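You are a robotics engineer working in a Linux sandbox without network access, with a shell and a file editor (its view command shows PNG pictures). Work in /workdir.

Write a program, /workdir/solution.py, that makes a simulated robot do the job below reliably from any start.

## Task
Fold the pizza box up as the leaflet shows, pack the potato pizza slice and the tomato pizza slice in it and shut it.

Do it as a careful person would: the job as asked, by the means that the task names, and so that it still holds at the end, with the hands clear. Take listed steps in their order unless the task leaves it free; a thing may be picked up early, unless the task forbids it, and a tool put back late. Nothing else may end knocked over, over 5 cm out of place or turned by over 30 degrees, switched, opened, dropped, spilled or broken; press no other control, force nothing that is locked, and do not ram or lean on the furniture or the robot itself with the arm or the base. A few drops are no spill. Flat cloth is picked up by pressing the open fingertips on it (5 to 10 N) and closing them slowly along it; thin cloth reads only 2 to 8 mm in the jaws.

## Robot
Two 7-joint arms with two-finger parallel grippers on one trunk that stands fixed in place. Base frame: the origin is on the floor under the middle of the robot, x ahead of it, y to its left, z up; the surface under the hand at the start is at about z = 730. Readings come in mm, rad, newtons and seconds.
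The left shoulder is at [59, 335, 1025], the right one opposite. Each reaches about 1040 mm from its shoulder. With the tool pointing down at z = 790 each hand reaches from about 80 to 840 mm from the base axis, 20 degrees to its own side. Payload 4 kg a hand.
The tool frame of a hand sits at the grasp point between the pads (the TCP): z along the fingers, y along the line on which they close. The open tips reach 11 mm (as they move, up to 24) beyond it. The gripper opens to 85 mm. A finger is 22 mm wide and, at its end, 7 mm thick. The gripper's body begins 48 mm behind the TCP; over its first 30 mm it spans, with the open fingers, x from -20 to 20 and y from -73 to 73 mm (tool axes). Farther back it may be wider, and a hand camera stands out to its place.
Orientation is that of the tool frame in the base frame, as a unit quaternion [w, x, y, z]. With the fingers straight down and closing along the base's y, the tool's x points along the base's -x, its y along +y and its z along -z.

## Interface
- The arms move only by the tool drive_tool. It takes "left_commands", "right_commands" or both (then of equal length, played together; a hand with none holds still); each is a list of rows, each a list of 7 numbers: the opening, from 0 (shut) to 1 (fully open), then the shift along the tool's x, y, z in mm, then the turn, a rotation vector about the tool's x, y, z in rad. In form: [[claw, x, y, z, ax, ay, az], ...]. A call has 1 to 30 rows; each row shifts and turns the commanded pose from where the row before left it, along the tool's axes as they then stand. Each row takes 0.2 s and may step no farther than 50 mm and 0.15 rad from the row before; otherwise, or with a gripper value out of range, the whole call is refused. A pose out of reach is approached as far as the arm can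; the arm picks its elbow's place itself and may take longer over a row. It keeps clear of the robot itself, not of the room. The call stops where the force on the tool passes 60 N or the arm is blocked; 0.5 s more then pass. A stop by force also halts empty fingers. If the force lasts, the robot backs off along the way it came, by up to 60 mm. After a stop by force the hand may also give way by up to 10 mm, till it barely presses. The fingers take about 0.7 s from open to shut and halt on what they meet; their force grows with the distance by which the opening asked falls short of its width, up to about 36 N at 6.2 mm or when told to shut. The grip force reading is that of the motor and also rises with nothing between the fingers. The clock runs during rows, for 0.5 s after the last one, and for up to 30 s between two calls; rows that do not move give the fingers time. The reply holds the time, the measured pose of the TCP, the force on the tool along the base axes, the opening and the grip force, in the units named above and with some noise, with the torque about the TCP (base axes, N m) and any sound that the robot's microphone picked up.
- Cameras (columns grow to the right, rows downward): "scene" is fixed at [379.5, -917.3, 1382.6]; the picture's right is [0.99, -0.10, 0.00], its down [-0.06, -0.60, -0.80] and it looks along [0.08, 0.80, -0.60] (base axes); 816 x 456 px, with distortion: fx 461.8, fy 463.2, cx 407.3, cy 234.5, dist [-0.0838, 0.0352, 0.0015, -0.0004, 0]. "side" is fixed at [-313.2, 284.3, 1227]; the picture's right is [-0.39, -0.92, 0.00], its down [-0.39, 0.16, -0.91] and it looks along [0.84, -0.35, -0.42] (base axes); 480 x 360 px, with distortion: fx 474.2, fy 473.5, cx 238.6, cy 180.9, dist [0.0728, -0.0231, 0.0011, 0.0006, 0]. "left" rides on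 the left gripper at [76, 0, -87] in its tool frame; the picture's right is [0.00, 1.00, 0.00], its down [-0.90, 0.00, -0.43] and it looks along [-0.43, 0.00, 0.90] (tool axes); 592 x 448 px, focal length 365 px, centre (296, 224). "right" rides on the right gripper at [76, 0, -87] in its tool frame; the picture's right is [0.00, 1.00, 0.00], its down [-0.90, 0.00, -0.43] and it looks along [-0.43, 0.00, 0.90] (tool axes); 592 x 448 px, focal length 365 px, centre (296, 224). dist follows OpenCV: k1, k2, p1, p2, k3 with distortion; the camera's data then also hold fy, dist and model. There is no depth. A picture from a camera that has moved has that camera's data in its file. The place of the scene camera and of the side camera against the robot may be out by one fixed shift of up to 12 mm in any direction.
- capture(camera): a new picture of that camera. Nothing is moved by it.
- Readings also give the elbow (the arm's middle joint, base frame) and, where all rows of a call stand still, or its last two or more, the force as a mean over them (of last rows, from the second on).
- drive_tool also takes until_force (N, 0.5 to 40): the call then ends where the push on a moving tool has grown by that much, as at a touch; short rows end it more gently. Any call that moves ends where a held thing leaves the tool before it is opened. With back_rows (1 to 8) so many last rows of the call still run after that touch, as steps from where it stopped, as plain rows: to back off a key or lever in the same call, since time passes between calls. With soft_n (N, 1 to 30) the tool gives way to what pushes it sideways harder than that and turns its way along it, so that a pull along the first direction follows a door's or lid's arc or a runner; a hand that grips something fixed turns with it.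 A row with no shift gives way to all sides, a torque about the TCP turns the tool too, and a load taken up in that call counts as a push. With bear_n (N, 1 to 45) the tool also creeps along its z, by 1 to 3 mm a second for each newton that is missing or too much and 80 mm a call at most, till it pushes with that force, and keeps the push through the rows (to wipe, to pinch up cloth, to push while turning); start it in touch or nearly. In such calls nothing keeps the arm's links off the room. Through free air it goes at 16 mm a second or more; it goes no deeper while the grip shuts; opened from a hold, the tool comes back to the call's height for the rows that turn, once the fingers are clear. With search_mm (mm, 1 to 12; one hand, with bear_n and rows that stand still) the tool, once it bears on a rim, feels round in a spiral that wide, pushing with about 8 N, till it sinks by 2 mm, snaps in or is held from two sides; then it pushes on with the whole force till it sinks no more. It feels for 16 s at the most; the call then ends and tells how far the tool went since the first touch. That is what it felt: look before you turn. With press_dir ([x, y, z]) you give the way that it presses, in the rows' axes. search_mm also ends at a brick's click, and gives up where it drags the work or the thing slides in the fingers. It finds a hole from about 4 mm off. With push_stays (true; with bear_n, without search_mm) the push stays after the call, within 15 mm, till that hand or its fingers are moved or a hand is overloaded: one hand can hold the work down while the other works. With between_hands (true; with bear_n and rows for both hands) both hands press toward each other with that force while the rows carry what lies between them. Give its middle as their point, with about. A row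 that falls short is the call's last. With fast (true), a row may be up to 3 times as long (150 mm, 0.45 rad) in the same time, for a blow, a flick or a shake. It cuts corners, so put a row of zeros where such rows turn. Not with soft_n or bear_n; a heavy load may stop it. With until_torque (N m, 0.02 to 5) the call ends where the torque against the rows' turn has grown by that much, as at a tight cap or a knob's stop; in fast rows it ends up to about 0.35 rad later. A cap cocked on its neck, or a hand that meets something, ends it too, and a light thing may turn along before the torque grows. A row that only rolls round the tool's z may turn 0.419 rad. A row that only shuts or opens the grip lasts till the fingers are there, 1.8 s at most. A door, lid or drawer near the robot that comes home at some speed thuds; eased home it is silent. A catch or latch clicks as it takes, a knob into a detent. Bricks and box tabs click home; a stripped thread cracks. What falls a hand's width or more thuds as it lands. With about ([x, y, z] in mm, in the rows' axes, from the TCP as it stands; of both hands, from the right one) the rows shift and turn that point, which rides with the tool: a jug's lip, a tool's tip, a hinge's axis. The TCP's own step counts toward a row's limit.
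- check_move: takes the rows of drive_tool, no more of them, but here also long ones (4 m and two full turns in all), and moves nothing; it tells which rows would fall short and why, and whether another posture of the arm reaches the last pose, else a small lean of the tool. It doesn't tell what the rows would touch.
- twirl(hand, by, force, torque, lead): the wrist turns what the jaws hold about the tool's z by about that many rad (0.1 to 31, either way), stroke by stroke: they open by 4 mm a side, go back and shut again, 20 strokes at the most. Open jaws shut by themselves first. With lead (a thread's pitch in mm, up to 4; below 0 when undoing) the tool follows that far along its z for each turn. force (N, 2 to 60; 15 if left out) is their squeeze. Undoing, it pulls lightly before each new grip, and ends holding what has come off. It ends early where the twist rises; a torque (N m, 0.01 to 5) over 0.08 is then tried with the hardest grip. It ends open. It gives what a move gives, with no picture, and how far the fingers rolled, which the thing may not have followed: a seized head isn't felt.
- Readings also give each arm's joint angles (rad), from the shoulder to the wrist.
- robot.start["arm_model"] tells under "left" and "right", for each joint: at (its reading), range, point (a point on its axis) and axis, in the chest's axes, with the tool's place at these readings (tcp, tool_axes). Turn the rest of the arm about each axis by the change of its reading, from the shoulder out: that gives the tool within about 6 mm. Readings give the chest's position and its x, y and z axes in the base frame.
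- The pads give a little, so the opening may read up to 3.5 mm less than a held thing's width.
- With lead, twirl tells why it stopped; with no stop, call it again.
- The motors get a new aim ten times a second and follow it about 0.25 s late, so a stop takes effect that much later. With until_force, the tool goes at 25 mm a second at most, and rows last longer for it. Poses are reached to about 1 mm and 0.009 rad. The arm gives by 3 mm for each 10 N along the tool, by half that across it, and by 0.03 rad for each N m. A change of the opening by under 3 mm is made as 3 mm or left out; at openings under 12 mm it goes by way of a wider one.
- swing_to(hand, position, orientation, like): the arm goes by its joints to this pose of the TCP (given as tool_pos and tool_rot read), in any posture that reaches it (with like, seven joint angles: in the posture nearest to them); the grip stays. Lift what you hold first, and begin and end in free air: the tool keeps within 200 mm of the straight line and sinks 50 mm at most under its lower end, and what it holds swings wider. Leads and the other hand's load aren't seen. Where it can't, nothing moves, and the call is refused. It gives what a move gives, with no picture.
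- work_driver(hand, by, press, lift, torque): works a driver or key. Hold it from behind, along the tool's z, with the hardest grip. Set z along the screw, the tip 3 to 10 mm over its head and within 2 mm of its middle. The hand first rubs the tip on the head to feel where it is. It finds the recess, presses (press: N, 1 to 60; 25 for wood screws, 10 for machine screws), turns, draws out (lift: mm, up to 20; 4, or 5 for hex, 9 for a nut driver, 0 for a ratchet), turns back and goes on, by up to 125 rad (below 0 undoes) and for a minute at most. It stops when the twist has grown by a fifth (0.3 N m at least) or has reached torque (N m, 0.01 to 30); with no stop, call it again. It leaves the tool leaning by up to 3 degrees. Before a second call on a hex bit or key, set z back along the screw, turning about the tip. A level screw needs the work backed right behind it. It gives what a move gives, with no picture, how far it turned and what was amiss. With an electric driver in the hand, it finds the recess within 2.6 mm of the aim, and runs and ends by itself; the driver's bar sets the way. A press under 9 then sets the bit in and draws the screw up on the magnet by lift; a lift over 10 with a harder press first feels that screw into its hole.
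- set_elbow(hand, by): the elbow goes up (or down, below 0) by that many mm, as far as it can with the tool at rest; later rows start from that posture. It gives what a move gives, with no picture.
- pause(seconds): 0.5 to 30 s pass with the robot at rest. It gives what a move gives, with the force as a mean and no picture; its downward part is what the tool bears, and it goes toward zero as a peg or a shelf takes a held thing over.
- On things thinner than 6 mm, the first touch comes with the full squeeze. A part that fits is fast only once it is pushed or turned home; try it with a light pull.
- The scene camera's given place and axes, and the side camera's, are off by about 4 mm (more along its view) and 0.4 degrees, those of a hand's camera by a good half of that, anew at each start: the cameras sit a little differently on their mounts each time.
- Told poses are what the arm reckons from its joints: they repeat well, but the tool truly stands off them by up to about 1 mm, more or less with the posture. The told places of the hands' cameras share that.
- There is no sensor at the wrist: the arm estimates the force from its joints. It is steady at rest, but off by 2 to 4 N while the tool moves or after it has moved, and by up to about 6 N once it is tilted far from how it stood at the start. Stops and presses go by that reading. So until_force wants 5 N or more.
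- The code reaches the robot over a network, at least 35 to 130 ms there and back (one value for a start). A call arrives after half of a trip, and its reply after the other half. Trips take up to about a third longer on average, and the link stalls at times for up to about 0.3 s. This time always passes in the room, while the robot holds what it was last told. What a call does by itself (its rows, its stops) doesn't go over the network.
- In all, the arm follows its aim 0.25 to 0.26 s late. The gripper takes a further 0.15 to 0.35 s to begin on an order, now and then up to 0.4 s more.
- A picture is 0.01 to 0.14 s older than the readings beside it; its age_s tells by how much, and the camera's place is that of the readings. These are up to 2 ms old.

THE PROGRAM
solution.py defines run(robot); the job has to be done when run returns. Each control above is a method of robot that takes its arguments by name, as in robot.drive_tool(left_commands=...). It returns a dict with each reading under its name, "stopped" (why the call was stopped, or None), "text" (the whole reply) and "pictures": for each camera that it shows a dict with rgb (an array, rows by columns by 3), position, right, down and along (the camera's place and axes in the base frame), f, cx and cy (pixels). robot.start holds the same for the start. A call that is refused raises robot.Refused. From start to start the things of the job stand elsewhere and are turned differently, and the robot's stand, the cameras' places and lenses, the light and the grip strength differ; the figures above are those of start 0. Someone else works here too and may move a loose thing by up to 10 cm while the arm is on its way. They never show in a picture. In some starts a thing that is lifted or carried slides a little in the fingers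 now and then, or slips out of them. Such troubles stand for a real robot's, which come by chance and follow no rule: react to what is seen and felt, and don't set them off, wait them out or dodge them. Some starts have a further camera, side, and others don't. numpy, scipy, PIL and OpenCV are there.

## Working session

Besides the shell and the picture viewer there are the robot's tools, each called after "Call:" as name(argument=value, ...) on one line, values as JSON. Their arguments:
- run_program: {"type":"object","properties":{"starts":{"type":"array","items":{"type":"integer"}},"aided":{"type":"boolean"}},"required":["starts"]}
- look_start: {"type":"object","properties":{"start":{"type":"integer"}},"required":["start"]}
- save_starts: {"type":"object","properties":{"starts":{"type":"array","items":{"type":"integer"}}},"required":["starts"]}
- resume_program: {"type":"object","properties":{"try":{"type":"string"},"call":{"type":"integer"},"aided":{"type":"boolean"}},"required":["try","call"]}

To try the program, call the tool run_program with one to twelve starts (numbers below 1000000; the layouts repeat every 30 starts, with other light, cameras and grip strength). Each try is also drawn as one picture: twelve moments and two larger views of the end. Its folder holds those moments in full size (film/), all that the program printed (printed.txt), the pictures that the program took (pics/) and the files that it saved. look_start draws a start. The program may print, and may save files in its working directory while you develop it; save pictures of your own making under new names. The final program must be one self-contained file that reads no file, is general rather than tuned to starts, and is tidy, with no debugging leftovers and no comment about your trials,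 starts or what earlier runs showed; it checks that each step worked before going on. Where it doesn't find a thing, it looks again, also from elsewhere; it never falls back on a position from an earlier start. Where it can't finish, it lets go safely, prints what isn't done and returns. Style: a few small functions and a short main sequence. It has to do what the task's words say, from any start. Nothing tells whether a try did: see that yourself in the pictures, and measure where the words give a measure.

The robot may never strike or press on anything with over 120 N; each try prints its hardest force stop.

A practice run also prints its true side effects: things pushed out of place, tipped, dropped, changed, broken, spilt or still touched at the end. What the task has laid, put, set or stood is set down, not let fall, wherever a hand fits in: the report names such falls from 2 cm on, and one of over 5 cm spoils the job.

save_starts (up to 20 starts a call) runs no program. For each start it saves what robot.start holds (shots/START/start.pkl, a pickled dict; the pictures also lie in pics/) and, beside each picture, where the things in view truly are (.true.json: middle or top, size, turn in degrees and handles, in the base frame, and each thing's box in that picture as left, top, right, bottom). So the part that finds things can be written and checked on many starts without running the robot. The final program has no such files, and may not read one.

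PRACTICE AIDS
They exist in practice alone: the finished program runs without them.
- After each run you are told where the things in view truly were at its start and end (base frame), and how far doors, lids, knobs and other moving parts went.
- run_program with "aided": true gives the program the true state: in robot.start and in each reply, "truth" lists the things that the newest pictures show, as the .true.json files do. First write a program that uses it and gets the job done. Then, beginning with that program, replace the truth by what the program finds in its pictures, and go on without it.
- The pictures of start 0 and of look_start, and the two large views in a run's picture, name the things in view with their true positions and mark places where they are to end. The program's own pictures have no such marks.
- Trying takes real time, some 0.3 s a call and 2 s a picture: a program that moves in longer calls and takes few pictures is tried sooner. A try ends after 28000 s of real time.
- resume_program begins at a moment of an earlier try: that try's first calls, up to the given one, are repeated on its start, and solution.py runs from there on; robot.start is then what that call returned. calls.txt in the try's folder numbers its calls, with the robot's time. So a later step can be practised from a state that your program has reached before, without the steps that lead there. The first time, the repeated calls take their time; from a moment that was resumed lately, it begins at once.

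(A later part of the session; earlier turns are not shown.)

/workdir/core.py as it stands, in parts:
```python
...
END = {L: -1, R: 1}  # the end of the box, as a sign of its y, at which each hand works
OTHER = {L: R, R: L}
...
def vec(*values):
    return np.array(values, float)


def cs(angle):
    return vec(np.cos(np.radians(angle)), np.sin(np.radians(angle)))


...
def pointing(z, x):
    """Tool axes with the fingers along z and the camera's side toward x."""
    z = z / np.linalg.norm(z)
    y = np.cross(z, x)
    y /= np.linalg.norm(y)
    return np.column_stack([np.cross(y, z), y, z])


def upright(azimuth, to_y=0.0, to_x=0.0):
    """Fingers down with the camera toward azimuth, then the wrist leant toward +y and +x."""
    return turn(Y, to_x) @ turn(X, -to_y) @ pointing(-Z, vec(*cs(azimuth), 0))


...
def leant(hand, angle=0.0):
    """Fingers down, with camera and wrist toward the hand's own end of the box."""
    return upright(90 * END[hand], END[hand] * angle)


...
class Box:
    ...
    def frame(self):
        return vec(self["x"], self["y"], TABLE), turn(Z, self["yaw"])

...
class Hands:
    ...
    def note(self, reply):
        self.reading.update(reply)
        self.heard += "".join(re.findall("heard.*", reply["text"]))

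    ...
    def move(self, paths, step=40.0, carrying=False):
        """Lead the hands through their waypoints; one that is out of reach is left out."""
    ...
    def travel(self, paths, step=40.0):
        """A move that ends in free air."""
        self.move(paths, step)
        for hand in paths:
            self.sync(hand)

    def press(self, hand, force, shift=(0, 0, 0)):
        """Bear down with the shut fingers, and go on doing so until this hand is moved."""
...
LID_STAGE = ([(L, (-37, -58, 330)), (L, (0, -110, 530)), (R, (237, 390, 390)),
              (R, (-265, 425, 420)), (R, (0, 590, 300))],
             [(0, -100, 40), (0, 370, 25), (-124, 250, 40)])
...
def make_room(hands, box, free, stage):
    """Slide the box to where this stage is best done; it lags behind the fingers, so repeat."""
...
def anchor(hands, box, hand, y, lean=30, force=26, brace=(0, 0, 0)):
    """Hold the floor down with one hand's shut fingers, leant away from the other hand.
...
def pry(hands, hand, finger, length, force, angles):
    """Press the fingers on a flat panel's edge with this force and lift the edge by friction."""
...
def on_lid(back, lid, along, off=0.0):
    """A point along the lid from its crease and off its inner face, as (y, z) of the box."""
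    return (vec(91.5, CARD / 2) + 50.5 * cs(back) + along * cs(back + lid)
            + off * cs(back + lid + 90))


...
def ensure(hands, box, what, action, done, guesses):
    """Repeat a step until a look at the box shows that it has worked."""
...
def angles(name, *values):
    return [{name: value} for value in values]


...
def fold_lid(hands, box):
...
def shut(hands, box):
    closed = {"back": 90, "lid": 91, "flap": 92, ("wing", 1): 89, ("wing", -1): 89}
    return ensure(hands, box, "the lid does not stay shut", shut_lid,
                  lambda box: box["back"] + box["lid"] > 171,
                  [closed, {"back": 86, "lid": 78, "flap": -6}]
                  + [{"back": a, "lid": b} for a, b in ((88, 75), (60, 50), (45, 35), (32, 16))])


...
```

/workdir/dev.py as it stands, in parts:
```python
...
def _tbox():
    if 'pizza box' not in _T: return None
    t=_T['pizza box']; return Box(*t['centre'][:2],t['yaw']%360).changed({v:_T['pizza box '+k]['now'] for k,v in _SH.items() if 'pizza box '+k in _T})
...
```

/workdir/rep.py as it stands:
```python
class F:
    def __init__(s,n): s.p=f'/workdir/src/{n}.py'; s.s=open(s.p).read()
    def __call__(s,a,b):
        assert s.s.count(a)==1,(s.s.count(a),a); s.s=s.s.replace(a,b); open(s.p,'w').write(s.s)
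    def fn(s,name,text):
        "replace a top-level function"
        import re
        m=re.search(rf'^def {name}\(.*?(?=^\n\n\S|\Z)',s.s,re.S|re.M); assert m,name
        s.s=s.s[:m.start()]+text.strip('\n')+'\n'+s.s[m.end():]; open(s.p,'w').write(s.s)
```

```bash
cd /workdir && cut -c1-150 runs/059_start50/log.txt
```

```text
resumed /workdir/runs/056_start50/state.pkl
[68] anchor:8 R(1,25,12) | -1,1,-0
[69] anchor:9 R(1,25,9) e(1,-0,7) F(5,-1,17) | -1,1,-0
   press right F(-3,-1,31)
[74] resume:8 L(139,-24,151) | -1,1,-0
## real []
[76] trial:4 L(158,27,4) | -1,1,-0
  pressed        tip -0.2,0.6 tilt 0.8 -0.2 yaw -0.1 F(16,-1,9) RF(2,1,31) box 0.0 s=0.1 77.8 [268.0, 83.0, 1294.1]
  2.5            tip -0.4,0.6 tilt 0.9 -0.2 yaw -0.1 F(15,1,4) RF(2,1,31) box 0.0 s=0.1 78.8 [268.0, 83.0, 1294.1]
preload 12.526015335408518 [-2.3 -2.3  1.2]
  to 54          tip -22.0,35.5 tilt 0.0 0.0 yaw -0.5 F(1,2,1) RF(0,0,31) box -3.0 s=0.1 82.5 [267.9, 100.0, 1310.0]
[84] trial:13 L(161,23,22) | -4,1,-0
  end            tip 16.7,21.8 tilt -0.1 -0.1 yaw -0.5 F(1,4,-1) RF(0,0,31) box -3.0 s=0.1 83.9 [254.0, 90.1, 1310.9]
## cut [9]
[86] trial:4 L(155,26,3) | -4,1,-0
  pressed        tip -0.9,0.5 tilt 0.9 -0.1 yaw 0.1 F(11,0,8) RF(-0,0,31) box -3.0 s=0.1 88.3 [270.9, 84.1, 1292.9]
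  2.5            tip -0.9,0.6 tilt 1.0 -0.1 yaw 0.2 F(10,3,1) RF(-0,0,31) box -3.0 s=0.2 89.3 [271.8, 85.1, 1292.8]
preload 14.291352363184984 [-1.1 -2.4 -0.2]
  to 24          tip -2.2,12.2 tilt 1.6 -0.1 yaw 0.4 F(16,3,-1) RF(-1,-0,30) box -4.0 s=13.4 91.6 [273.1, 91.0, 1297.9]
  to 54          tip -24.5,35.5 tilt 0.2 0.2 yaw -0.1 F(2,-0,-2) RF(-1,-0,31) box -4.0 s=2.5 93.6 [271.0, 102.0, 1308.0]
[95] trial:13 L(158,25,22) | -5,0,-0 s+=2
  end            tip 15.3,22.1 tilt 0.1 0.1 yaw -0.1 F(1,-0,1) RF(-1,-0,30) box -4.0 s=2.5 95.0 [252.1, 88.9, 1311.0]
## cut [5]
[96] trial:4 L(154,24,4) | -5,0,-0
  pressed        tip -1.0,0.7 tilt 0.7 -0.0 yaw -0.3 F(13,-0,10) RF(-2,-0,30) box -4.0 s=2.4 98.8 [270.0, 84.0, 1294.1]
  2.5            tip -1.0,0.9 tilt 0.9 -0.0 yaw -0.3 F(12,2,3) RF(-2,-0,31) box -4.0 s=2.6 99.8 [271.1, 84.8, 1294.0]
preload 13.29634966974166 [-1.  -1.7  0.6]
  to 12          tip -1.0,6.6 tilt 1.1 -0.0 yaw 0.1 F(15,2,2) RF(-2,-1,30) box -5.0 s=9.4 101.3 [272.0, 88.0, 1295.9]
  to 54          tip -15.7,35.7 tilt 0.7 -0.0 yaw -0.3 F(13,-0,6) RF(-2,-1,30) box -5.0 s=47.7 104.1 [269.8, 100.8, 1308.9]
[105] trial:13 L(157,24,22) | -6,0,-0 s+=20
  end            tip 15.3,22.0 tilt -0.1 0.2 yaw -0.7 F(2,-0,1) RF(-2,-1,30) box -5.0 s=19.8 105.4 [255.0, 91.1, 1310.9]
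END s-=0 s+=20 e--=0 e+-=0 e-+=0 e++=0 front=0 top=-0 inner=-0 back=0 lid=-0 w-=0 w+=0 flap=0
```

```bash
cd /workdir && for s in 33 35 42 44 55; do grep -A9 'crease_in:9\|crease_in:8' runs/056_start$s/log.txt | grep -E 'press|pry|lift_wall:4' | cut -c1-120; echo; done;  for s in 33 35 42 44; do grep -E 'pry:[68]' runs/056_start$s/log.txt | cut -c1-120; echo; done
```

```text
   press right F(-4,-8,28)
[232] pry:5 L(-1,-207,0) e(-1,-10,2) F(4,-15,9) | -1,-1,-0
[233] pry:6 L(-1,-207,0) e(-1,-10,-2) F(2,-13,1) | -1,-1,-0
[237] pry:8 L(-1,-194,33) e(-1,-11,-0) F(2,-14,6) | -1,0,-0 inner=42
[239] lift_wall:4 L(0,-221,21) | -1,-1,-0 inner=16

   press right F(-4,-8,28)
[221] pry:5 L(-1,-207,0) e(-1,-10,2) F(2,-14,7) | -1,-0,0
[222] pry:6 L(-1,-207,0) e(-1,-10,-2) F(-1,-12,0) | -1,-0,0
[226] pry:8 L(-1,-194,34) e(-1,-10,1) F(2,-14,4) | -1,-0,0 top=3 inner=42
[227] lift_wall:4 L(0,-221,22) | -1,-0,0 top=-1 inner=16

   press right F(-4,-7,29)
[248] pry:5 L(-0,-209,-0) e(-0,-11,1) F(4,-18,8) | -0,-1,0
[249] pry:6 L(-0,-208,0) e(-0,-11,-2) F(2,-16,1) | -0,-1,0
[253] pry:8 L(-0,-194,35) e(-0,-11,0) F(4,-16,3) | -0,-1,0 top=2 inner=44
[254] lift_wall:4 L(-0,-221,22) | -0,-1,0 top=-1 inner=18

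   press right F(-3,-6,28)
[219] pry:5 L(-1,-208,-0) e(-1,-11,1) F(6,-14,8) | 0,-2,0
[220] pry:6 L(-1,-208,-0) e(-1,-11,-3) F(4,-12,2) | 0,-2,0
[224] pry:8 L(-1,-193,35) e(-1,-10,1) F(5,-14,5) | 0,-1,0 top=4 inner=43
[225] lift_wall:4 L(-0,-222,22) | 0,-1,0 top=-0 inner=17

   press right F(-5,-8,28)
[223] pry:5 L(-1,-209,1) e(-1,-12,2) F(0,-16,10) | -0,-2,-0
[224] pry:6 L(-1,-209,1) e(-1,-12,-2) F(-2,-15,2) | -0,-2,-0
[228] pry:8 L(-1,-195,35) e(-1,-11,0) F(2,-16,4) | -1,-1,-0 top=4 inner=42
[230] lift_wall:4 L(0,-221,22) | -1,-1,-0 top=-1 inner=17

[70] pry:6 L(147,25,0) e(10,-0,-2) F(12,-1,1) | -1,1,-0
[74] pry:8 L(123,24,35) | -2,1,-0
[101] pry:6 L(147,26,1) e(9,1,-2) F(13,-0,1) | -1,1,0
[105] pry:8 L(132,25,36) e(9,0,0) F(12,-2,4) | -2,1,0 s+=46
[136] pry:6 R(-147,-23,4) e(-9,2,2) F(-16,-1,-1) | -0,5,-1 s-=4
[140] pry:8 R(-129,-23,40) e(-6,2,4) F(-9,2,6) | -0,5,-1 s-=52
[233] pry:6 L(-1,-207,0) e(-1,-10,-2) F(2,-13,1) | -1,-1,-0
[237] pry:8 L(-1,-194,33) e(-1,-11,-0) F(2,-14,6) | -1,0,-0 inner=42
[359] pry:6 R(-1,369,2) e(-1,5,-0) F(1,7,1) | -1,2,-0
[364] pry:8 R(-1,311,147) e(-1,3,1) F(1,3,4) | -2,2,-0 lid=43 flap=3

[95] pry:6 L(147,25,0) e(9,0,-2) F(9,-1,3) | 0,1,0
[99] pry:8 L(133,25,34) e(11,0,-1) F(11,-1,4) | -1,1,0 s+=42
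[129] pry:6 R(-149,-23,5) e(-11,2,3) F(-18,0,0) | -3,6,0 s-=6
[133] pry:8 R(-129,-23,41) e(-5,2,4) F(-8,4,5) | -3,6,0 s-=54
[222] pry:6 L(-1,-207,0) e(-1,-10,-2) F(-1,-12,0) | -1,-0,0
[226] pry:8 L(-1,-194,34) e(-1,-10,1) F(2,-14,4) | -1,-0,0 top=3 inner=42

[117] pry:6 L(146,24,-0) e(9,-1,-3) F(13,-1,1) | -0,0,0
[121] pry:8 L(132,24,35) e(9,-1,-1) F(13,-0,4) | -1,0,0 s+=45
[154] pry:6 R(-149,-23,5) e(-11,2,3) F(-22,-1,-2) | -2,5,0 s-=6
[158] pry:8 R(-130,-24,41) e(-6,2,4) F(-10,1,2) | -1,5,0 s-=52
[249] pry:6 L(-0,-208,0) e(-0,-11,-2) F(2,-16,1) | -0,-1,0
[253] pry:8 L(-0,-194,35) e(-0,-11,0) F(4,-16,3) | -0,-1,0 top=2 inner=44
[372] pry:6 R(-1,369,3) e(-0,5,0) F(-2,7,-0) | -1,2,-0
[376] pry:8 R(-0,311,147) e(-0,3,2) F(-3,5,0) | -1,2,-0 lid=43 flap=3

[86] pry:6 L(148,25,0) e(10,-0,-2) F(15,-0,1) | 0,1,0
[90] pry:8 L(133,25,36) e(10,-0,1) F(16,-0,4) | 0,1,0 s+=46
[123] pry:6 R(-149,-24,5) e(-11,2,3) F(-20,-2,0) | -1,6,0 s-=5
[127] pry:8 R(-130,-23,41) e(-6,2,4) F(-11,-0,5) | -1,6,0 s-=53
[220] pry:6 L(-1,-208,-0) e(-1,-11,-3) F(4,-12,2) | 0,-2,0
[224] pry:8 L(-1,-193,35) e(-1,-10,1) F(5,-14,5) | 0,-1,0 top=4 inner=43
[348] pry:6 R(-1,369,3) e(-1,5,1) F(1,6,1) | -1,2,0
[352] pry:8 R(-0,310,147) e(-0,3,2) F(-2,5,5) | -1,2,0 lid=43 flap=3
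```

```bash
cd /workdir && python3 - <<'E'
from rep import F
c=F('c_motion')
c("rows = [[0.0, *(vec(*shift) @ axes).tolist(), 0.0, 0.0, 0.0]] + [[0.0] * 7] * 5",
  "rows = [[0.0] * 7] * 4 + [[0.0, *(vec(*shift) @ axes).tolist(), 0.0, 0.0, 0.0]] + [[0.0] * 7] * 2")
d=F('d_steps')
d("pry(hands, hand, finger, length, 17, (3, 3, *range(6, 34, 3), 38, 44, 50, 54))","pry(hands, hand, finger, length, 22, (3, 3, *range(6, 43, 3), 47, 52, 57))")
d("anchor(hands, box, OTHER[hand], -25 * END[hand], 35, 32, 3.5 * sx * X)","anchor(hands, box, OTHER[hand], -25 * END[hand], 35, 40, 7 * sx * X)")
d("hands.press(R, 28, box.frame()[1] @ (0, -3, 0))","hands.press(R, 36, box.frame()[1] @ (0, -4, 0))")
E
cat > x5.py <<'E'
def resume(H,box,free,slices):
    for sx in (1, -1):
        box = ensure(H, box, "a side is not up", partial(raise_side, sx=sx),
                     lambda box: box["side", sx] > 60, angles(("side", sx), 73, 50, 30, 15, 0))
    box = ensure(H, box, "the inner wall is not creased", crease_inner_wall,
                 lambda box: box["inner"] > 60, angles("inner", 76, 50, 30, 14, 0))
E
./build x5.py
```

```text
1253 core.py
```

Call:
resume_program(try="056_start50", call=49, aided=true)

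```text
start 50: the program ran to its end; ended at 173 s after 51 calls; force stops 0; side effects: none; picture: runs/060_start50/film.png
truly, at the start (base frame, mm): pizza box middle [463.0, -88.0, 731.0], turned -167.0 degrees; potato pizza slice middle [658.0, 297.0, 754.0], turned -145.0 degrees; pizza box inside top [463.0, -90.0, 733.0], turned -167.0 degrees; tomato pizza slice middle [582.0, 249.0, 754.0], turned -150.0 degrees; small serving board middle [620.0, 273.0, 736.0], turned -147.0 degrees; pizza box back wall middle [489.0, -202.0, 731.0], turned to -0.0 degrees (shut 90.0, open 0.0); pizza box left back ear middle [598.0, -177.0, 731.0], turned to 0.0 degrees (shut 90.0, open 0.0); pizza box left side middle [572.0, -63.0, 731.0], turned to 0.0 degrees (shut 90.0, open 0.0); pizza box lid middle [514.0, -311.0, 731.0], turned to 0.0 degrees (shut 90.0, open 0.0); pizza box right back ear middle [380.0, -226.0, 731.0], turned to 0.0 degrees (shut 90.0, open 0.0); pizza box left lid wing middle [613.0, -291.0, 731.0], turned to 0.0 degrees (shut 90.0, open 0.0); pizza box right side middle [354.0, -113.0, 731.0], turned to 0.0 degrees (shut 90.0, open 0.0); pizza box right lid wing middle [415.0, -336.0, 731.0], turned to 0.0 degrees (shut 90.0, open 0.0); pizza box left front ear middle [546.0, 51.0, 731.0], turned to -0.0 degrees (shut 90.0, open 0.0); pizza box inner wall middle [425.0, 81.0, 731.0], turned to 0.0 degrees (shut 90.0, open 0.0); pizza box leaflet middle [813.0, -159.0, 863.0], turned -95.0 degrees
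truly, at the end (base frame, mm): pizza box middle [464.0, -95.0, 731.0], turned -178.0 degrees; potato pizza slice middle [658.0, 297.0, 754.0], turned -145.0 degrees; pizza box inside top [464.0, -96.0, 733.0], turned -178.0 degrees; tomato pizza slice middle [582.0, 249.0, 754.0], turned -150.0 degrees; pizza box inner wall middle [460.0, 58.0, 756.0], turned to 78.7 degrees (shut 90.0, open 0.0); pizza box left front ear middle [555.0, 26.0, 755.0], turned to -0.3 degrees (shut 90.0, open 0.0); pizza box right front ear middle [365.0, 20.0, 755.0], turned to -3.2 degrees (shut 90.0, open 0.0); pizza box right back ear middle [373.0, -214.0, 755.0], turned to -3.2 degrees (shut 90.0, open 0.0); pizza box front wall middle [461.0, 22.0, 732.0], turned to 0.0 degrees (shut 90.0, open 0.0); pizza box left back ear middle [562.0, -208.0, 755.0], turned to -0.3 degrees (shut 90.0, open 0.0); pizza box back wall middle [468.0, -211.0, 731.0], turned to 0.0 degrees (shut 90.0, open 0.0); pizza box wall top middle [460.0, 51.0, 732.0], turned to 1.4 degrees (shut 90.0, open 0.0); pizza box lid middle [471.0, -323.0, 732.0], turned to -0.0 degrees (shut 90.0, open 0.0); pizza box right side middle [371.0, -97.0, 756.0], turned to 73.0 degrees (shut 90.0, open 0.0); pizza box left side middle [558.0, -92.0, 756.0], turned to 72.7 degrees (shut 90.0, open 0.0); pizza box right lid wing middle [370.0, -329.0, 732.0], turned to 0.3 degrees (shut 90.0, open 0.0)
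truly, parts that move: pizza box back wall turns from 90 (shut) to 0 (open) degrees: -0 at the start, -0 to 0.2 on the way, 0 at the end; pizza box left back ear turns from 90 (shut) to 0 (open) degrees: 0 at the start, -13.6 to 0.1 on the way, -0.3 at the end; pizza box left side turns from 90 (shut) to 0 (open) degrees: 0 at the start, 0 to 141.4 on the way, 72.7 at the end; pizza box lid turns from 90 (shut) to 0 (open) degrees: 0 at the start, -0.2 to 0 on the way, -0 at the end; pizza box right back ear turns from 90 (shut) to 0 (open) degrees: 0 at the start, -16.8 to 0.1 on the way, -3.2 at the end; pizza box left lid wing turns from 90 (shut) to 0 (open) degrees: 0 at the start, 0 to 0.2 on the way, 0.2 at the end; pizza box right side turns from 90 (shut) to 0 (open) degrees: 0 at the start, 0 to 142.7 on the way, 73 at the end; pizza box right lid wing turns from 90 (shut) to 0 (open) degrees: 0 at the start, 0 to 0.3 on the way, 0.3 at the end
```

```bash
cd /workdir && cut -c1-150 runs/060_start50/log.txt
```

```text
resumed /workdir/runs/056_start50/state.pkl
[68] anchor:8 R(0,24,12) | -1,1,-0
[69] anchor:9 R(0,25,9) e(0,-0,7) F(4,-2,16) | -1,1,-0
   press right F(1,1,40)
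[74] raise_sid:7 L(140,-24,150) | 0,1,-0
[76] lift_wall:2 L(155,25,5) e(-2,0,1) F(0,3,1) | 0,1,-0
[79] pry:5 L(147,26,0) e(12,1,2) F(18,-0,10) | -1,1,-0
[80] pry:6 L(147,26,0) e(12,1,-2) F(17,2,3) | -1,1,-0
[84] pry:8 L(131,26,37) e(10,1,1) F(14,3,6) | -1,1,-0 s+=47
[86] lift_wall:4 L(162,25,22) | -1,1,-0 s+=19
[87] push_over:5 L(162,-25,22) | -1,1,-0
[91] push_over:6 L(68,-24,24) e(5,1,5) F(11,-2,11) | -1,1,-0 s+=143 e+-=-17 e++=-17
[93] push_over:9 L(128,-25,100) | -1,1,-0 s+=73 e+-=-3 e++=-3
[96] go_to_vie:10 L(-1,-110,199) R(2,129,203) e(1,-1,3) F(1,0,2) | 2,2,-0
== inspect call 15 pic 2 real 99 at 460,-94,182 sup 149 err -1,0,-0 :: s+=73/73 e++=0/-3 e+-=0/-3 j7 -2.2 -1.8
[99] anchor:8 L(2,-24,13) | -1,0,-0
[100] anchor:9 L(-0,-25,9) e(-0,-0,7) F(3,-2,17) | -1,0,-0
   press left F(-14,8,41)
[110] raise_sid:7 R(-138,24,150) | -2,2,-0
[112] lift_wall:2 R(-158,-26,4) | -2,2,-0
[114] pry:5 R(-148,-23,2) e(-13,2,4) F(-21,-0,-1) | -2,2,-0 s-=2
[115] pry:6 R(-148,-23,6) e(-13,3,3) F(-19,-1,-2) | -1,3,-0 s-=6
[120] pry:8 R(-128,-22,41) e(-7,3,5) F(-8,2,5) | -1,3,-0 s-=54
[122] lift_wall:4 R(-163,-25,23) | -1,3,-0 s-=24
[123] push_over:5 R(-161,25,21) | -1,3,-0
[127] push_over:6 R(-69,26,26) e(-6,0,7) F(-6,2,10) | -1,3,-0 s-=141 e--=-14 e-+=-14
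[129] push_over:9 R(-129,25,101) | -1,3,-0 s-=73 e--=-0 e-+=-0
[137] go_to_vie:10 L(2,-114,203) e(2,-4,3) F(1,1,2) R(-0,131,200) | -4,2,-0
== inspect call 32 pic 4 real 251 at 463,-95,182 sup 110 err -1,0,0 :: s+=74/73 e++=0/-3 e+-=0/-3 s-=73/73 j7 -2.2 -1.8
[139] crease_in:6 L(0,-249,170) | -1,0,0
[143] crease_in:8 R(2,-154,15) e(2,0,-0) F(1,-1,1) | -1,0,0
[144] crease_in:9 R(0,-155,11) e(0,-1,4) F(2,1,7) | -1,0,0
   press right F(-4,-12,35)
[148] lift_wall:2 L(-0,-217,5) | -1,-2,0
[150] pry:5 L(-1,-208,1) e(-1,-14,2) F(1,-20,11) | -1,-2,0
[151] pry:6 L(-1,-208,1) e(-1,-14,-2) F(-1,-19,5) | -1,-2,0
[155] pry:8 L(-1,-195,34) e(-1,-13,-0) F(2,-20,5) | -1,-1,0 inner=44
[157] lift_wall:4 L(-1,-221,23) | -2,-2,0 inner=18
[158] crease_in:12 R(3,-111,98) e(3,3,0) F(1,-1,0) | -1,-1,0
[160] anchor:8 R(-0,34,12) | -1,-1,0
[161] anchor:9 R(0,34,8) e(0,-1,6) F(2,-1,15) | -1,-1,0
   press right F(-4,-0,26)
[164] push_over:5 L(-0,-222,22) | -1,-1,0
[168] push_over:6 L(-0,-125,16) | -2,-1,0 top=9 inner=152
[170] push_over:9 L(0,-189,100) | -2,-1,0 top=1 inner=79
[173] go_to_vie:10 L(-1,-109,199) R(1,132,201) | -1,0,0
== inspect call 51 pic 6 real 350 at 464,-94,182 sup 99 err 0,1,0 :: inner=80/79 s+=73/73 e++=0/-3 e+-=0/-3 s-=74/73 j7 -2.1 -1.8
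END s-=73 s+=73 e--=-0 e+-=-3 e-+=-0 e++=-3 front=0 top=1 inner=79 back=0 lid=-0 w-=0 w+=0 flap=0
```

```bash
cd /workdir && python3 - <<'E'
from rep import F
d=F('d_steps')
d.fn('fold_wing','''
def fold_wing(hands, box, sx):
    """Pinch a wing from the lid's free end, twist it over and squeeze it against the lid."""
    along, normal = (vec(0, *cs(box["back"] + box["lid"] + angle)) for angle in (0, 90))
    crease = vec(sx * 82, *on_lid(box["back"], box["lid"], 134))

    def at(angle, width, away=0):
        radial = cs(angle) @ [sx * X, normal]
        wrist = cs(22) @ [along, radial]
        return box.at(crease + 31 * radial + away * wrist, pointing(-wrist, radial), width)

    def astride(out, width=44, away=0):
        return box.at(crease + out * sx * X + 6 * normal + (away - 4) * along,
                      pointing(-cs(32) @ [along, sx * X], sx * X), width)

    way_in = [at(75, 80, 90), at(30, 80, 48), at(0, 80, 38)]
    hands.travel({R: [box.at((0, 250, 330), upright(azimuth), 80) for azimuth in (180, 270)] + way_in})
    anchor(hands, box, L, 0, 33, 24)
    if box["wing", sx] < 62:
        hands.move({R: [at(0, 80)] + [at(0, 0)] * 7}, 25)
        hands.move({R: [at(angle, 0) for angle in np.linspace(0, 134, 19)] + [at(134, 0)] * 6})
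        hands.move({R: [at(angle, 0) for angle in np.linspace(134, 78, 9)] + [at(78, 30)] * 4})
        hands.travel({R: [at(78, 30, 50), at(40, 44, 50)]})
    hands.travel({R: [astride(48, away=45), astride(42)]})
    hands.move({R: [astride(15), astride(-24)] + [astride(-24, 13)] * 14}, 8)
    hands.travel({R: [astride(-24)] * 4 + [astride(0), astride(36), astride(48, away=45), way_in[0]]}, 20)
''')
d('''hands.travel({R: [box.at((0, 260, 330), upright(135), 70), at(0, 70, 80)]})
    anchor(hands, box, L, 0, 33, 18)
    hands.move({R: [at(0, 70)] + [at(0, 0)] * 7}, 25)
    hands.move({R: [at(110 * part, 0, give=part) for part in np.linspace(0, 1, 13)]
                + [at(110, 0, give=1)] * 10})''','''start = box["flap"]
    hands.travel({R: [box.at((0, 260, 330), upright(135), 70), at(start, 70, 80)]})
    anchor(hands, box, L, 0, 33, 18)
    hands.move({R: [at(start, 70)] + [at(start, 0)] * 7}, 25)
    hands.move({R: [at(start + (110 - start) * part, 0, give=part) for part in np.linspace(0, 1, 13)]
                + [at(110, 0, give=1)] * 10})''')
f=F('f_main')
f('''lambda box: box["wing", sx] > 68, angles(("wing", sx), 80, 60, 30, 0))''','''lambda box: box["wing", sx] > 83,
                     [{("wing", sx): a, "flap": b} for a in (89, 72, 35, 0) for b in (0, -15)])''')
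E
sed -n '/== inspect call 125/,/sweeps/p' runs/056_start35/log.txt | cut -c1-170;  sed -n '/== inspect call 123/,/== inspect call 153/p' runs/056_start55/log.txt | cut -c1-170 | tail -17
```

```text
== inspect call 125 pic 30 real 507 at 448,-259,170 sup 130 err -0,-0,0 :: inner=78/77 s+=70/69 e++=86/90 e+-=86/88 s-=70/69 e-+=86/88 e--=86/87 j7 -2.1 -1.6
[253] raise_fro:5 L(0,-161,53) w60.8 | -0,-0,0
[255] anchor:8 R(0,34,14) | -0,-0,0
[256] anchor:9 R(0,34,8) e(1,-1,6) F(3,1,13) | -0,-0,0
   press right F(-5,-1,26)
[259] raise_fro:9 L(-0,-136,25) w60.8 | -0,-0,0
[260] raise_fro:10 L(-1,-125,25) e(-1,-3,-0) F(0,-6,1) w61.6 | -0,-0,0 inner=80
[263] raise_fro:11 L(-1,-114,55) w66.0 | -0,-0,0 front=29 inner=89
[266] raise_fro:13 L(-1,-85,61) w42.0 g0.3 | -0,-0,0 front=82 inner=71
[268] roll_inne:10 L(-1,-77,60) e(-1,4,7) F(-0,1,9) w38.8 | -0,-0,0 e--=101 e+-=101 front=89
[270] roll_inne:11 R(2,37,14) e(2,1,2) F(-1,1,-1) | -0,-0,0 inner=74
[272] roll_inne:12 R(2,91,70) e(2,1,2) F(2,2,-0) w85.2 | -0,-0,0 s-=71 s+=71 inner=77
[274] roll_inne:13 R(-1,90,36) e(-1,0,4) F(0,1,9) w69.2 | -0,1,0 s-=92 s+=92 e--=89 e+-=89 front=83 inner=91
[277] roll_inne:15 L(-1,-83,29) e(-1,4,5) F(-2,2,6) w18.4 | -0,-0,0 front=91 top=14 inner=140
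[280] seat_tabs:8 L(-3,-83,22) e(-3,1,8) F(-1,-2,10) w22.4 | -1,-1,0 top=17
[285] seat_tabs:9 L(-1,-91,10) e(-1,-3,2) F(1,-5,5) w10.4 | -1,-3,0 e-+=86 e++=87 top=53 inner=124
[289] seat_tabs:11 R(-50,-87,69) | -1,-0,0 top=58 inner=121
[291] seat_tabs:12 L(-1,-88,9) w11.2 | -1,-0,0 top=54
[293] seat_tabs:15 R(-49,-86,57) e(1,1,3) F(3,3,7) | -1,-0,0 top=56
[294] seat_tabs:15 R(-49,-87,57) e(1,0,9) F(5,4,17) | -1,-0,0
   ! stopped in row 3 (left hand): the held thing left the tool
[299] seat_tabs:15 R(-50,-87,55) e(-0,-0,11) F(7,7,26) | -2,-1,0 tilt1 s-=88 s+=88 top=70 inner=109
[300] seat_tabs:15 R(-51,-87,55) e(-1,-0,15) F(9,8,34) | -2,-1,0 tilt1
[301] seat_tabs:15 R(-51,-88,55) e(-1,-1,19) F(11,8,41) | -2,-1,0 tilt1
[302] seat_tabs:18 L(1,-86,10) w40.4 g0.1 | -3,-1,0 tilt3 back=-2
[306] seat_tabs:19 R(-20,59,149) | -2,-12,0 s-=86 s+=86 front=87 top=44 inner=92 back=0
[307] seat_tabs:20 L(0,-87,100) w42.0 g3.3 | -1,-16,0 tilt10 top=42 back=-2
[315] go_to_vie:10 L(0,-110,200) w9.2 R(-1,130,200) | 88,-108,-90 tilt10 front=90 top=60 inner=120
[317] sweeps:5 L(-1,-110,306) w9.2 | 87,-108,-90 tilt10
[276] roll_inne:12 R(1,90,72) e(1,0,4) F(2,0,2) w85.0 | -0,0,-0
[278] roll_inne:13 R(-1,89,36) e(-1,-1,4) F(3,-3,10) w68.2 | -0,0,-0 s-=92 s+=92 e--=90 e+-=90 front=84 inner=92
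[281] roll_inne:15 L(-1,-84,29) e(-1,4,5) F(0,3,10) w17.9 | -0,0,-0 front=91 top=13 inner=140
[284] seat_tabs:8 L(-3,-82,22) e(-3,1,8) F(-0,-4,16) w21.8 | -0,0,-0 top=18 inner=138
[290] seat_tabs:9 L(-1,-88,10) w9.4 | -0,0,-0 top=55 inner=124
[293] seat_tabs:11 R(-50,-88,67) | -0,1,-0 tilt1 top=58 inner=122
[295] seat_tabs:12 L(-1,-88,8) w10.9 | -0,0,-0 top=56
[297] seat_tabs:15 R(-50,-87,57) e(0,0,3) F(4,1,9) | -0,0,-0
[299] seat_tabs:15 R(-50,-88,57) e(-0,-1,9) F(4,1,18) | -0,0,-0 s-=88 s+=88 top=59 inner=112
[300] seat_tabs:15 R(-50,-87,56) e(0,-0,12) F(6,2,25) | -0,0,-0 tilt1 top=62 inner=117
   ! heard: click, click
[301] seat_tabs:15 R(-50,-87,54) e(-0,0,14) F(6,3,30) | -0,0,-0 tilt1 top=80 inner=100
[303] seat_tabs:18 L(-0,-87,9) w40.6 g0.1 | -0,0,-0 tilt1
[306] seat_tabs:19 R(-20,61,151) | -0,0,-0
[307] seat_tabs:20 L(-0,-88,100) w40.2 g0.1 | -0,0,-0
[316] go_to_vie:10 L(0,-109,200) R(-1,129,200) | -0,0,-0
== inspect call 153 pic 30 real 656 at 431,-195,172 sup 108 err 1,0,0 :: front=91/90 top=85/79 inner=95/100 s+=89/89 e++=86/87 e+-=86/90 s-=90/89 e-+=86/88 e--=86/90 j7 -
```

```bash
cd /workdir && python3 - <<'E'
from rep import F
d=F('d_steps')
d.fn('seat_tabs','''
def seat_tabs(hands, box):
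    """Squeeze the double wall together and press on its top until the tabs click home."""
    def astride(inward, up, width, lean=15):
        return box.at((0, -91.5 + inward, up), upright(0, 0, lean), width)

    def on_top(up, along=-87):
        return box.at((-50, along, up), upright(90, 10, -30))

    hands.heard = ""
    hands.move({L: [astride(6, 30, 20, 0)] * 3 + [astride(8, 22, 20, 5), astride(8, 14, 20)]}, 5)
    hands.move({L: [astride(4, 14, 0)] * 7 + [astride(4, 14, 18)] * 4 + [astride(4, 9, 18)] * 2
                + [astride(3.5, 9, 0)] * 7})
    hands.travel({R: [box.at((0, 90, 80), leant(R), 66), on_top(90, 20), on_top(85), on_top(68)]}, 25)
    for up, width in ((54, 0), (48, 0), (44, 0), (42, 9), (39, 9), (44, 0), (39, 0), (39, 8), (36, 8),
                      (52, 0), (36, 0), (36, 7)):
        if "click" not in hands.heard:
            hands.move({L: [astride(3.5, 9, width)] * 6, R: [on_top(up)]}, 2)
    hands.move({L: [astride(3.5, 9, 70)] * 6})
    hands.travel({R: [on_top(90), box.at((-20, 60, 150), leant(R, 10))]}, 20)
    hands.travel({L: [astride(3.5, 100, 70, 5)]})
''')
E
cat > x5.py <<'E'
_st0=_state
def _state():
    t=_tbox(); return _st0()+f"  [{t['front']:.1f} {t['top']:.1f} {t['inner']:.1f}]"
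def resume(H,box,free,slices):
    locked = {"front": 90, "top": 85, "inner": 95, ("side", 1): 89, ("side", -1): 89}
    box=ensure(H, box, "the front wall is not locked", fold_front,
                  lambda box: box["front"] > 80,
                  [locked] + [{"front": a, "top": b} for a in (8, 30, 52) for b in (0, 30)])
    box = fold_lid(H, make_room(H, box, free, LID_STAGE))
    shut(H,box)
E
./build x5.py
```

```text
1258 core.py
```

Call:
resume_program(try="056_start35", call=125, aided=true)

```text
start 35: the program crashed; ended at 527 s after 124 calls; force stops 0; side effects: none; picture: runs/061_start35/film.png
truly, at the start (base frame, mm): pizza box middle [438.0, -254.0, 731.0], turned 144.0 degrees; potato pizza slice middle [558.0, 90.0, 754.0], turned -56.0 degrees; pizza box inside top [437.0, -255.0, 733.0], turned 144.0 degrees; tomato pizza slice middle [606.0, 14.0, 754.0], turned -61.0 degrees; pizza box left side middle [529.0, -319.0, 731.0], turned to -0.0 degrees (shut 90.0, open 0.0); pizza box left back ear middle [461.0, -413.0, 731.0], turned to 0.0 degrees (shut 90.0, open 0.0); small serving board middle [582.0, 52.0, 736.0], turned -58.0 degrees; pizza box back wall middle [370.0, -349.0, 731.0], turned to -0.0 degrees (shut 90.0, open 0.0); pizza box left front ear middle [597.0, -223.0, 731.0], turned to -0.0 degrees (shut 90.0, open 0.0); pizza box front wall middle [506.0, -159.0, 731.0], turned to -0.0 degrees (shut 90.0, open 0.0); pizza box wall top middle [522.0, -136.0, 731.0], turned to -0.0 degrees (shut 90.0, open 0.0); pizza box left lid wing middle [386.0, -502.0, 731.0], turned to 0.0 degrees (shut 90.0, open 0.0); pizza box right side middle [347.0, -189.0, 731.0], turned to 0.0 degrees (shut 90.0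, open 0.0); pizza box lid middle [305.0, -440.0, 731.0], turned to 0.0 degrees (shut 90.0, open 0.0); pizza box inner wall middle [538.0, -113.0, 731.0], turned to 0.0 degrees (shut 90.0, open 0.0); pizza box right back ear middle [279.0, -284.0, 731.0], turned to 0.0 degrees (shut 90.0, open 0.0)
truly, at the end (base frame, mm): pizza box middle [417.0, -252.0, 731.0], turned 169.0 degrees; potato pizza slice middle [558.0, 90.0, 754.0], turned -56.0 degrees; pizza box inside top [417.0, -254.0, 733.0], turned 169.0 degrees; tomato pizza slice middle [606.0, 14.0, 754.0], turned -61.0 degrees; pizza box wall top middle [434.0, -165.0, 782.0], turned to 83.8 degrees (shut 90.0, open 0.0); pizza box front wall middle [434.0, -162.0, 757.0], turned to 89.5 degrees (shut 90.0, open 0.0); pizza box inner wall middle [433.0, -169.0, 758.0], turned to 95.4 degrees (shut 90.0, open 0.0); pizza box right front ear middle [377.0, -155.0, 757.0], turned to 89.6 degrees (shut 90.0, open 0.0); pizza box left front ear middle [490.0, -176.0, 757.0], turned to 89.6 degrees (shut 90.0, open 0.0); pizza box right side middle [332.0, -236.0, 757.0], turned to 88.9 degrees (shut 90.0, open 0.0); pizza box left side middle [503.0, -269.0, 757.0], turned to 88.9 degrees (shut 90.0, open 0.0); pizza box lid flap middle [365.0, -531.0, 880.0], turned to -1.0 degrees (shut 90.0, open 0.0); pizza box right back ear middle [343.0, -328.0, 757.0], turned to 90.0 degrees (shut 90.0, open 0.0); pizza box left back ear middle [459.0, -351.0, 757.0], turned to 87.9 degrees (shut 90.0, open 0.0); pizza box left lid wing middle [468.0, -458.0, 827.0], turned to 71.5 degrees (shut 90.0, open 0.0); pizza box back wall middle [396.0, -365.0, 743.0], turned to 26.7 degrees (shut 90.0, open 0.0)
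truly, parts that move: pizza box left side turns from 90 (shut) to 0 (open) degrees: -0 at the start, -0 to 142.3 on the way, 88.9 at the end; pizza box left back ear turns from 90 (shut) to 0 (open) degrees: 0 at the start, -15.9 to 162.6 on the way, 87.9 at the end; pizza box back wall turns from 90 (shut) to 0 (open) degrees: -0 at the start, -0.9 to 90.5 on the way, 26.7 at the end; pizza box left front ear turns from 90 (shut) to 0 (open) degrees: -0 at the start, -15.9 to 160.3 on the way, 89.6 at the end; pizza box front wall turns from 90 (shut) to 0 (open) degrees: -0 at the start, -0.2 to 90.7 on the way, 89.5 at the end; pizza box wall top turns from 90 (shut) to 0 (open) degrees: -0 at the start, -0.9 to 85.5 on the way, 83.8 at the end; pizza box left lid wing turns from 90 (shut) to 0 (open) degrees: 0 at the start, -0.4 to 133.9 on the way, 71.5 at the end; pizza box right side turns from 90 (shut) to 0 (open) degrees: 0 at the start, 0 to 142.7 on the way, 88.9 at the end
Traceback (most recent call last):
  File "solution.py", line 1362, in run
    resume(H,b,d['free'],_S['slices'])
    ~~~~~~^^^^^^^^^^^^^^^^^^^^^^^^^^^^
  File "solution.py", line 1376, in resume
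    box = fold_lid(H, make_room(H, box, free, LID_STAGE))
  File "solution.py", line 1224, in fold_lid
    box = ensure(hands, box, "a wing of the lid is not folded", partial(fold_wing, sx=sx),
  File "solution.py", line 1188, in ensure
    raise Trouble(what)
<run_path>.Trouble: a wing of the lid is not folded
```

```bash
cd /workdir && sed -n '/roll_inne:15/,$p' runs/061_start35/log.txt | grep -v 'slide:\|go_to_vie\|anchor\|press\|raise_bac\|pry:' | cut -c1-150 | sed 's/  \[9[01].* .*\]$//' | head -90
```

```text
[277] roll_inne:15 L(-0,-83,28) e(0,4,4) F(0,3,4) w18.4 | -0,-0,0 front=91 top=15 inner=139
[280] seat_tabs:9 L(-3,-83,22) e(-2,1,8) F(-0,-2,10) w22.4 | -0,-1,0 e++=88
[285] seat_tabs:10 L(-0,-92,11) e(-0,-3,2) F(1,-5,5) w10.8 | -1,-4,0 e-+=84 e++=85 top=51 inner=126
[289] seat_tabs:12 R(-49,-87,68) | -1,-1,0 top=58 inner=122
[291] seat_tabs:16 L(-1,-89,10) w9.2 R(-51,-87,57) e(-1,-0,3) F(-0,-0,8) | -1,-0,0
[292] seat_tabs:16 L(-1,-89,10) w9.2 R(-50,-87,57) e(-1,-0,9) F(2,1,19) | -1,-0,0
[294] seat_tabs:16 L(-1,-89,10) w9.2 R(-51,-87,56) e(-1,-0,12) F(2,2,24) | -1,-0,0 tilt1
[296] seat_tabs:16 L(1,-88,9) w13.2 R(-51,-87,56) e(-1,-0,14) F(4,3,27) | -1,-1,0 s-=88 s+=88 top=70 inner=106  [89.6 69.9 105.5]
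[298] seat_tabs:16 L(1,-88,9) w12.8 R(-51,-88,56) e(-1,-1,17) F(5,4,33) | -1,-1,0  [89.6 69.9 105.9]
[300] seat_tabs:16 L(0,-89,9) w9.2 R(-51,-87,56) e(-1,-0,12) F(4,4,24) | -2,-1,1 inner=108
[302] seat_tabs:16 L(0,-89,9) w9.2 R(-51,-87,55) e(-1,-0,16) F(5,4,33) | -2,-1,1 top=72
   ! heard: click, click
[304] seat_tabs:16 L(0,-89,10) w9.6 R(-51,-87,54) e(-1,-0,15) F(4,4,29) | -2,-1,1 top=85 inner=96  [89.5 85.0 95.5]
[305] seat_tabs:17 L(1,-88,10) w70.4 | -2,-1,1  [89.5 85.5 95.0]
[308] seat_tabs:18 R(-20,60,150) | -2,-1,1  [89.5 84.2 95.0]
[310] seat_tabs:19 L(0,-88,100) w70.4 | -2,-1,1  [89.5 84.2 95.0]
== inspect call 32 pic 2 real 919 at 450,-259,170 sup 99 err 0,-0,1  [89.5 84.2 95.0] :: front=91/90 top=85/84 inner=95/95 s+=89/89 e++=86/86 e+-=86/9
== inspect call 40 pic 4 real 948 at 423,-245,173 sup 107 err 0,-0,-0  [89.5 84.2 95.0] :: front=91/90 top=85/84 inner=95/95 s+=89/89 e++=86/86 e+-=86
== inspect call 48 pic 6 real 976 at 415,-241,174 sup 105 err -0,-0,-0  [89.5 84.2 95.0] :: front=92/90 top=85/84 inner=95/95 s+=89/89 e++=86/86 e+-=8
== inspect call 66 pic 8 real 1142 at 417,-242,175 sup 88 err -0,1,0  [89.4 84.0 95.1] :: front=92/89 top=85/84 inner=95/95 back=37/38 lid=16/15 s+=89
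[391] fold_wing:15 R(-127,234,167) w80.0 | -0,1,0  [89.4 84.0 95.1]
[398] fold_wing:18 R(-113,213,138) w2.8 | -2,2,0  [89.4 84.0 95.1]
[404] fold_wing:19 R(-61,195,153) w3.2 | -2,3,-1 lid=14 w-=134 flap=-10  [89.4 84.0 95.1]
[407] fold_wing:20 R(-88,189,157) w30.0 | -2,3,-1 w-=72 flap=-1  [89.4 84.0 95.1]
[409] fold_wing:21 R(-120,215,194) w44.0 g0.0 | -2,4,-1  [89.4 84.0 95.1]
   ! right hand OOR: row 5 (row 5: joint 6 at its end ; short by 4.0 mm and 0.07 rad)
[412] fold_wing:22 R(-124,205,139) w44.0 g0.1 | -2,4,-1  [89.4 84.0 95.2]
[417] fold_wing:23 R(-58,206,140) w44.0 g25.7 | -1,5,-2 w-=101  [89.4 84.0 95.2]
   ! right hand OOR: row 9 (row 9: joint 6 at its end ; short by 6.0 mm and 0.0 rad)
[422] fold_wing:24 R(-98,214,243) w80.4 | -1,5,-2 back=35 w-=72  [89.4 84.0 95.2]
== inspect call 83 pic 10 real 1268 at 417,-244,173 sup 137 err -0,0,1  [89.4 83.9 95.2] :: front=92/89 top=85/84 inner=95/95 back=34/35 lid=16/14 s+=
[436] fold_wing:15 R(-127,244,157) w80.0 | -0,0,1  [89.4 83.9 95.2]
   ! right hand OOR: row 2 (row 2: joint 6 at its end ; short by 9.0 mm and 0.087 rad)
[444] fold_wing:22 R(-125,215,132) w44.0 g0.0 | -2,2,1  [89.4 83.9 95.2]
[449] fold_wing:23 R(-58,213,134) w43.2 g25.0 | -1,5,-1 w-=104  [89.4 83.9 95.2]
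   ! right hand OOR: row 9 (row 9: joint 6 at its end ; short by 11.0 mm and 0.017 rad)
[454] fold_wing:24 R(-99,228,236) w80.4 | -2,5,-1 back=32 w-=72  [89.4 83.9 95.2]
== inspect call 96 pic 12 real 1347 at 417,-246,172 sup 130 err -0,1,-0  [89.4 83.9 95.2] :: front=93/89 top=85/84 inner=95/95 back=31/32 lid=15/14 s+
[469] fold_wing:15 R(-127,253,149) w80.4 | -0,1,-0  [89.4 83.9 95.2]
   ! right hand OOR: row 2 (row 2: joint 6 at its end ; short by 9.0 mm and 0.087 rad)
   ! right hand OOR: row 1 (row 1: joint 6 at its end ; short by 12.0 mm and 0.035 rad)
[478] fold_wing:22 R(-126,229,132) w44.4 g0.2 | -1,3,-0  [89.4 83.9 95.3]
[483] fold_wing:23 R(-59,221,127) w44.4 g24.8 | -1,5,-1 w-=100  [89.4 83.9 95.3]
   ! right hand OOR: row 9 (row 9: joint 6 at its end ; short by 12.0 mm and 0.0 rad)
[488] fold_wing:24 R(-99,240,228) w80.0 | -1,6,-1 back=29 w-=72  [89.4 83.8 95.3]
== inspect call 110 pic 14 real 1423 at 417,-249,171 sup 128 err -0,1,0  [89.4 83.8 95.3] :: front=93/89 top=85/84 inner=95/95 back=28/29 lid=15/14 s+
[503] fold_wing:15 R(-127,261,141) w80.0 | -0,1,0  [89.4 83.8 95.3]
   ! right hand OOR: row 2 (row 2: joint 6 at its end ; short by 8.0 mm and 0.087 rad)
   ! right hand OOR: row 1 (row 1: joint 6 at its end ; short by 25.0 mm and 0.07 rad)
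[511] fold_wing:22 R(-125,247,133) w44.0 g0.0 | -3,3,0  [89.5 83.8 95.3]
[516] fold_wing:23 R(-59,227,119) w44.0 g25.2 | -1,6,-2 w-=103  [89.5 83.8 95.3]
   ! right hand OOR: row 9 (row 9: joint 6 at its end ; short by 15.0 mm and 0.0 rad)
[522] fold_wing:24 R(-99,252,219) w80.0 | -1,6,-2 back=26 w-=72  [89.5 83.8 95.3]
== inspect call 124 pic 16 real 1512 at 417,-252,169 sup 128 err -0,0,-0  [89.5 83.8 95.4] :: front=93/90 top=85/84 inner=95/95 back=26/27 lid=15/15 s
Traceback (most recent call last):
  File "solution.py", line 1362, in run
    resume(H,b,d['free'],_S['slices'])
    ~~~~~~^^^^^^^^^^^^^^^^^^^^^^^^^^^^
  File "solution.py", line 1376, in resume
    box = fold_lid(H, make_room(H, box, free, LID_STAGE))
  File "solution.py", line 1224, in fold_lid
    box = ensure(hands, box, "a wing of the lid is not folded", partial(fold_wing, sx=sx),
  File "solution.py", line 1188, in ensure
    raise Trouble(what)
<run_path>.Trouble: a wing of the lid is not folded

END s-=89 s+=89 e--=90 e+-=90 e-+=88 e++=90 front=90 top=84 inner=95 back=27 lid=15 w-=72 w+=0 flap=-1
```

```bash
cd /workdir && python3 - <<'E'
from rep import F
d=F('d_steps')
d('''((54, 0), (48, 0), (44, 0), (42, 9), (39, 9), (44, 0), (39, 0), (39, 8), (36, 8),
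                      (52, 0), (36, 0), (36, 7)):''','''((54, 0), (46, 0), (39, 0), (39, 8), (46, 0), (37, 0), (37, 8),
                      (52, 0), (52, 9), (44, 9), (36, 9), (36, 0), (36, 7)):''')
d.fn('fold_wing','''
def fold_wing(hands, box, sx):
    """Pinch a wing from the lid's free end, twist it far over and let the crease settle."""
    along, normal = (vec(0, *cs(box["back"] + box["lid"] + angle)) for angle in (0, 90))
    crease = vec(sx * 82, *on_lid(box["back"], box["lid"], 134))
    start = box["wing", sx]

    def at(angle, width, away=0):
        radial = cs(angle) @ [sx * X, normal]
        wrist = cs(22) @ [along, radial]
        return box.at(crease + 31 * radial + away * wrist, pointing(-wrist, radial), width)

    hands.travel({R: [box.at((0, 250, 330), upright(azimuth), 70) for azimuth in (180, 270)]
                  + [at(75, 70, 90), at(max(start, 30), 70, 48), at(start, 70, 38)]})
    anchor(hands, box, L, 40, 33, 24)
    hands.move({R: [at(start, 70)] + [at(start, 0)] * 7}, 25)
    hands.move({R: [at(angle, 0) for angle in np.linspace(start, 134, 19)]})
    hands.note(hands.robot.pause(seconds=HOLD[sx]))
    hands.move({R: [at(angle, 0) for angle in np.linspace(134, 88, 9)] + [at(88, 30)] * 4})
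    hands.travel({R: [at(88, 30, 110)]})
''')
E
cat > x5.py <<'E'
HOLD={-1:12,1:28}
def resume(H,box,free,slices):
    locked = {"front": 90, "top": 85, "inner": 95, ("side", 1): 89, ("side", -1): 89}
    box=ensure(H, box, "the front wall is not locked", fold_front,
                  lambda box: box["front"] > 80,
                  [locked] + [{"front": a, "top": b} for a in (8, 30, 52) for b in (0, 30)])
    box = fold_lid(H, make_room(H, box, free, LID_STAGE))
    shut(H,box)
E
./build x5.py
```

```text
1252 core.py
```

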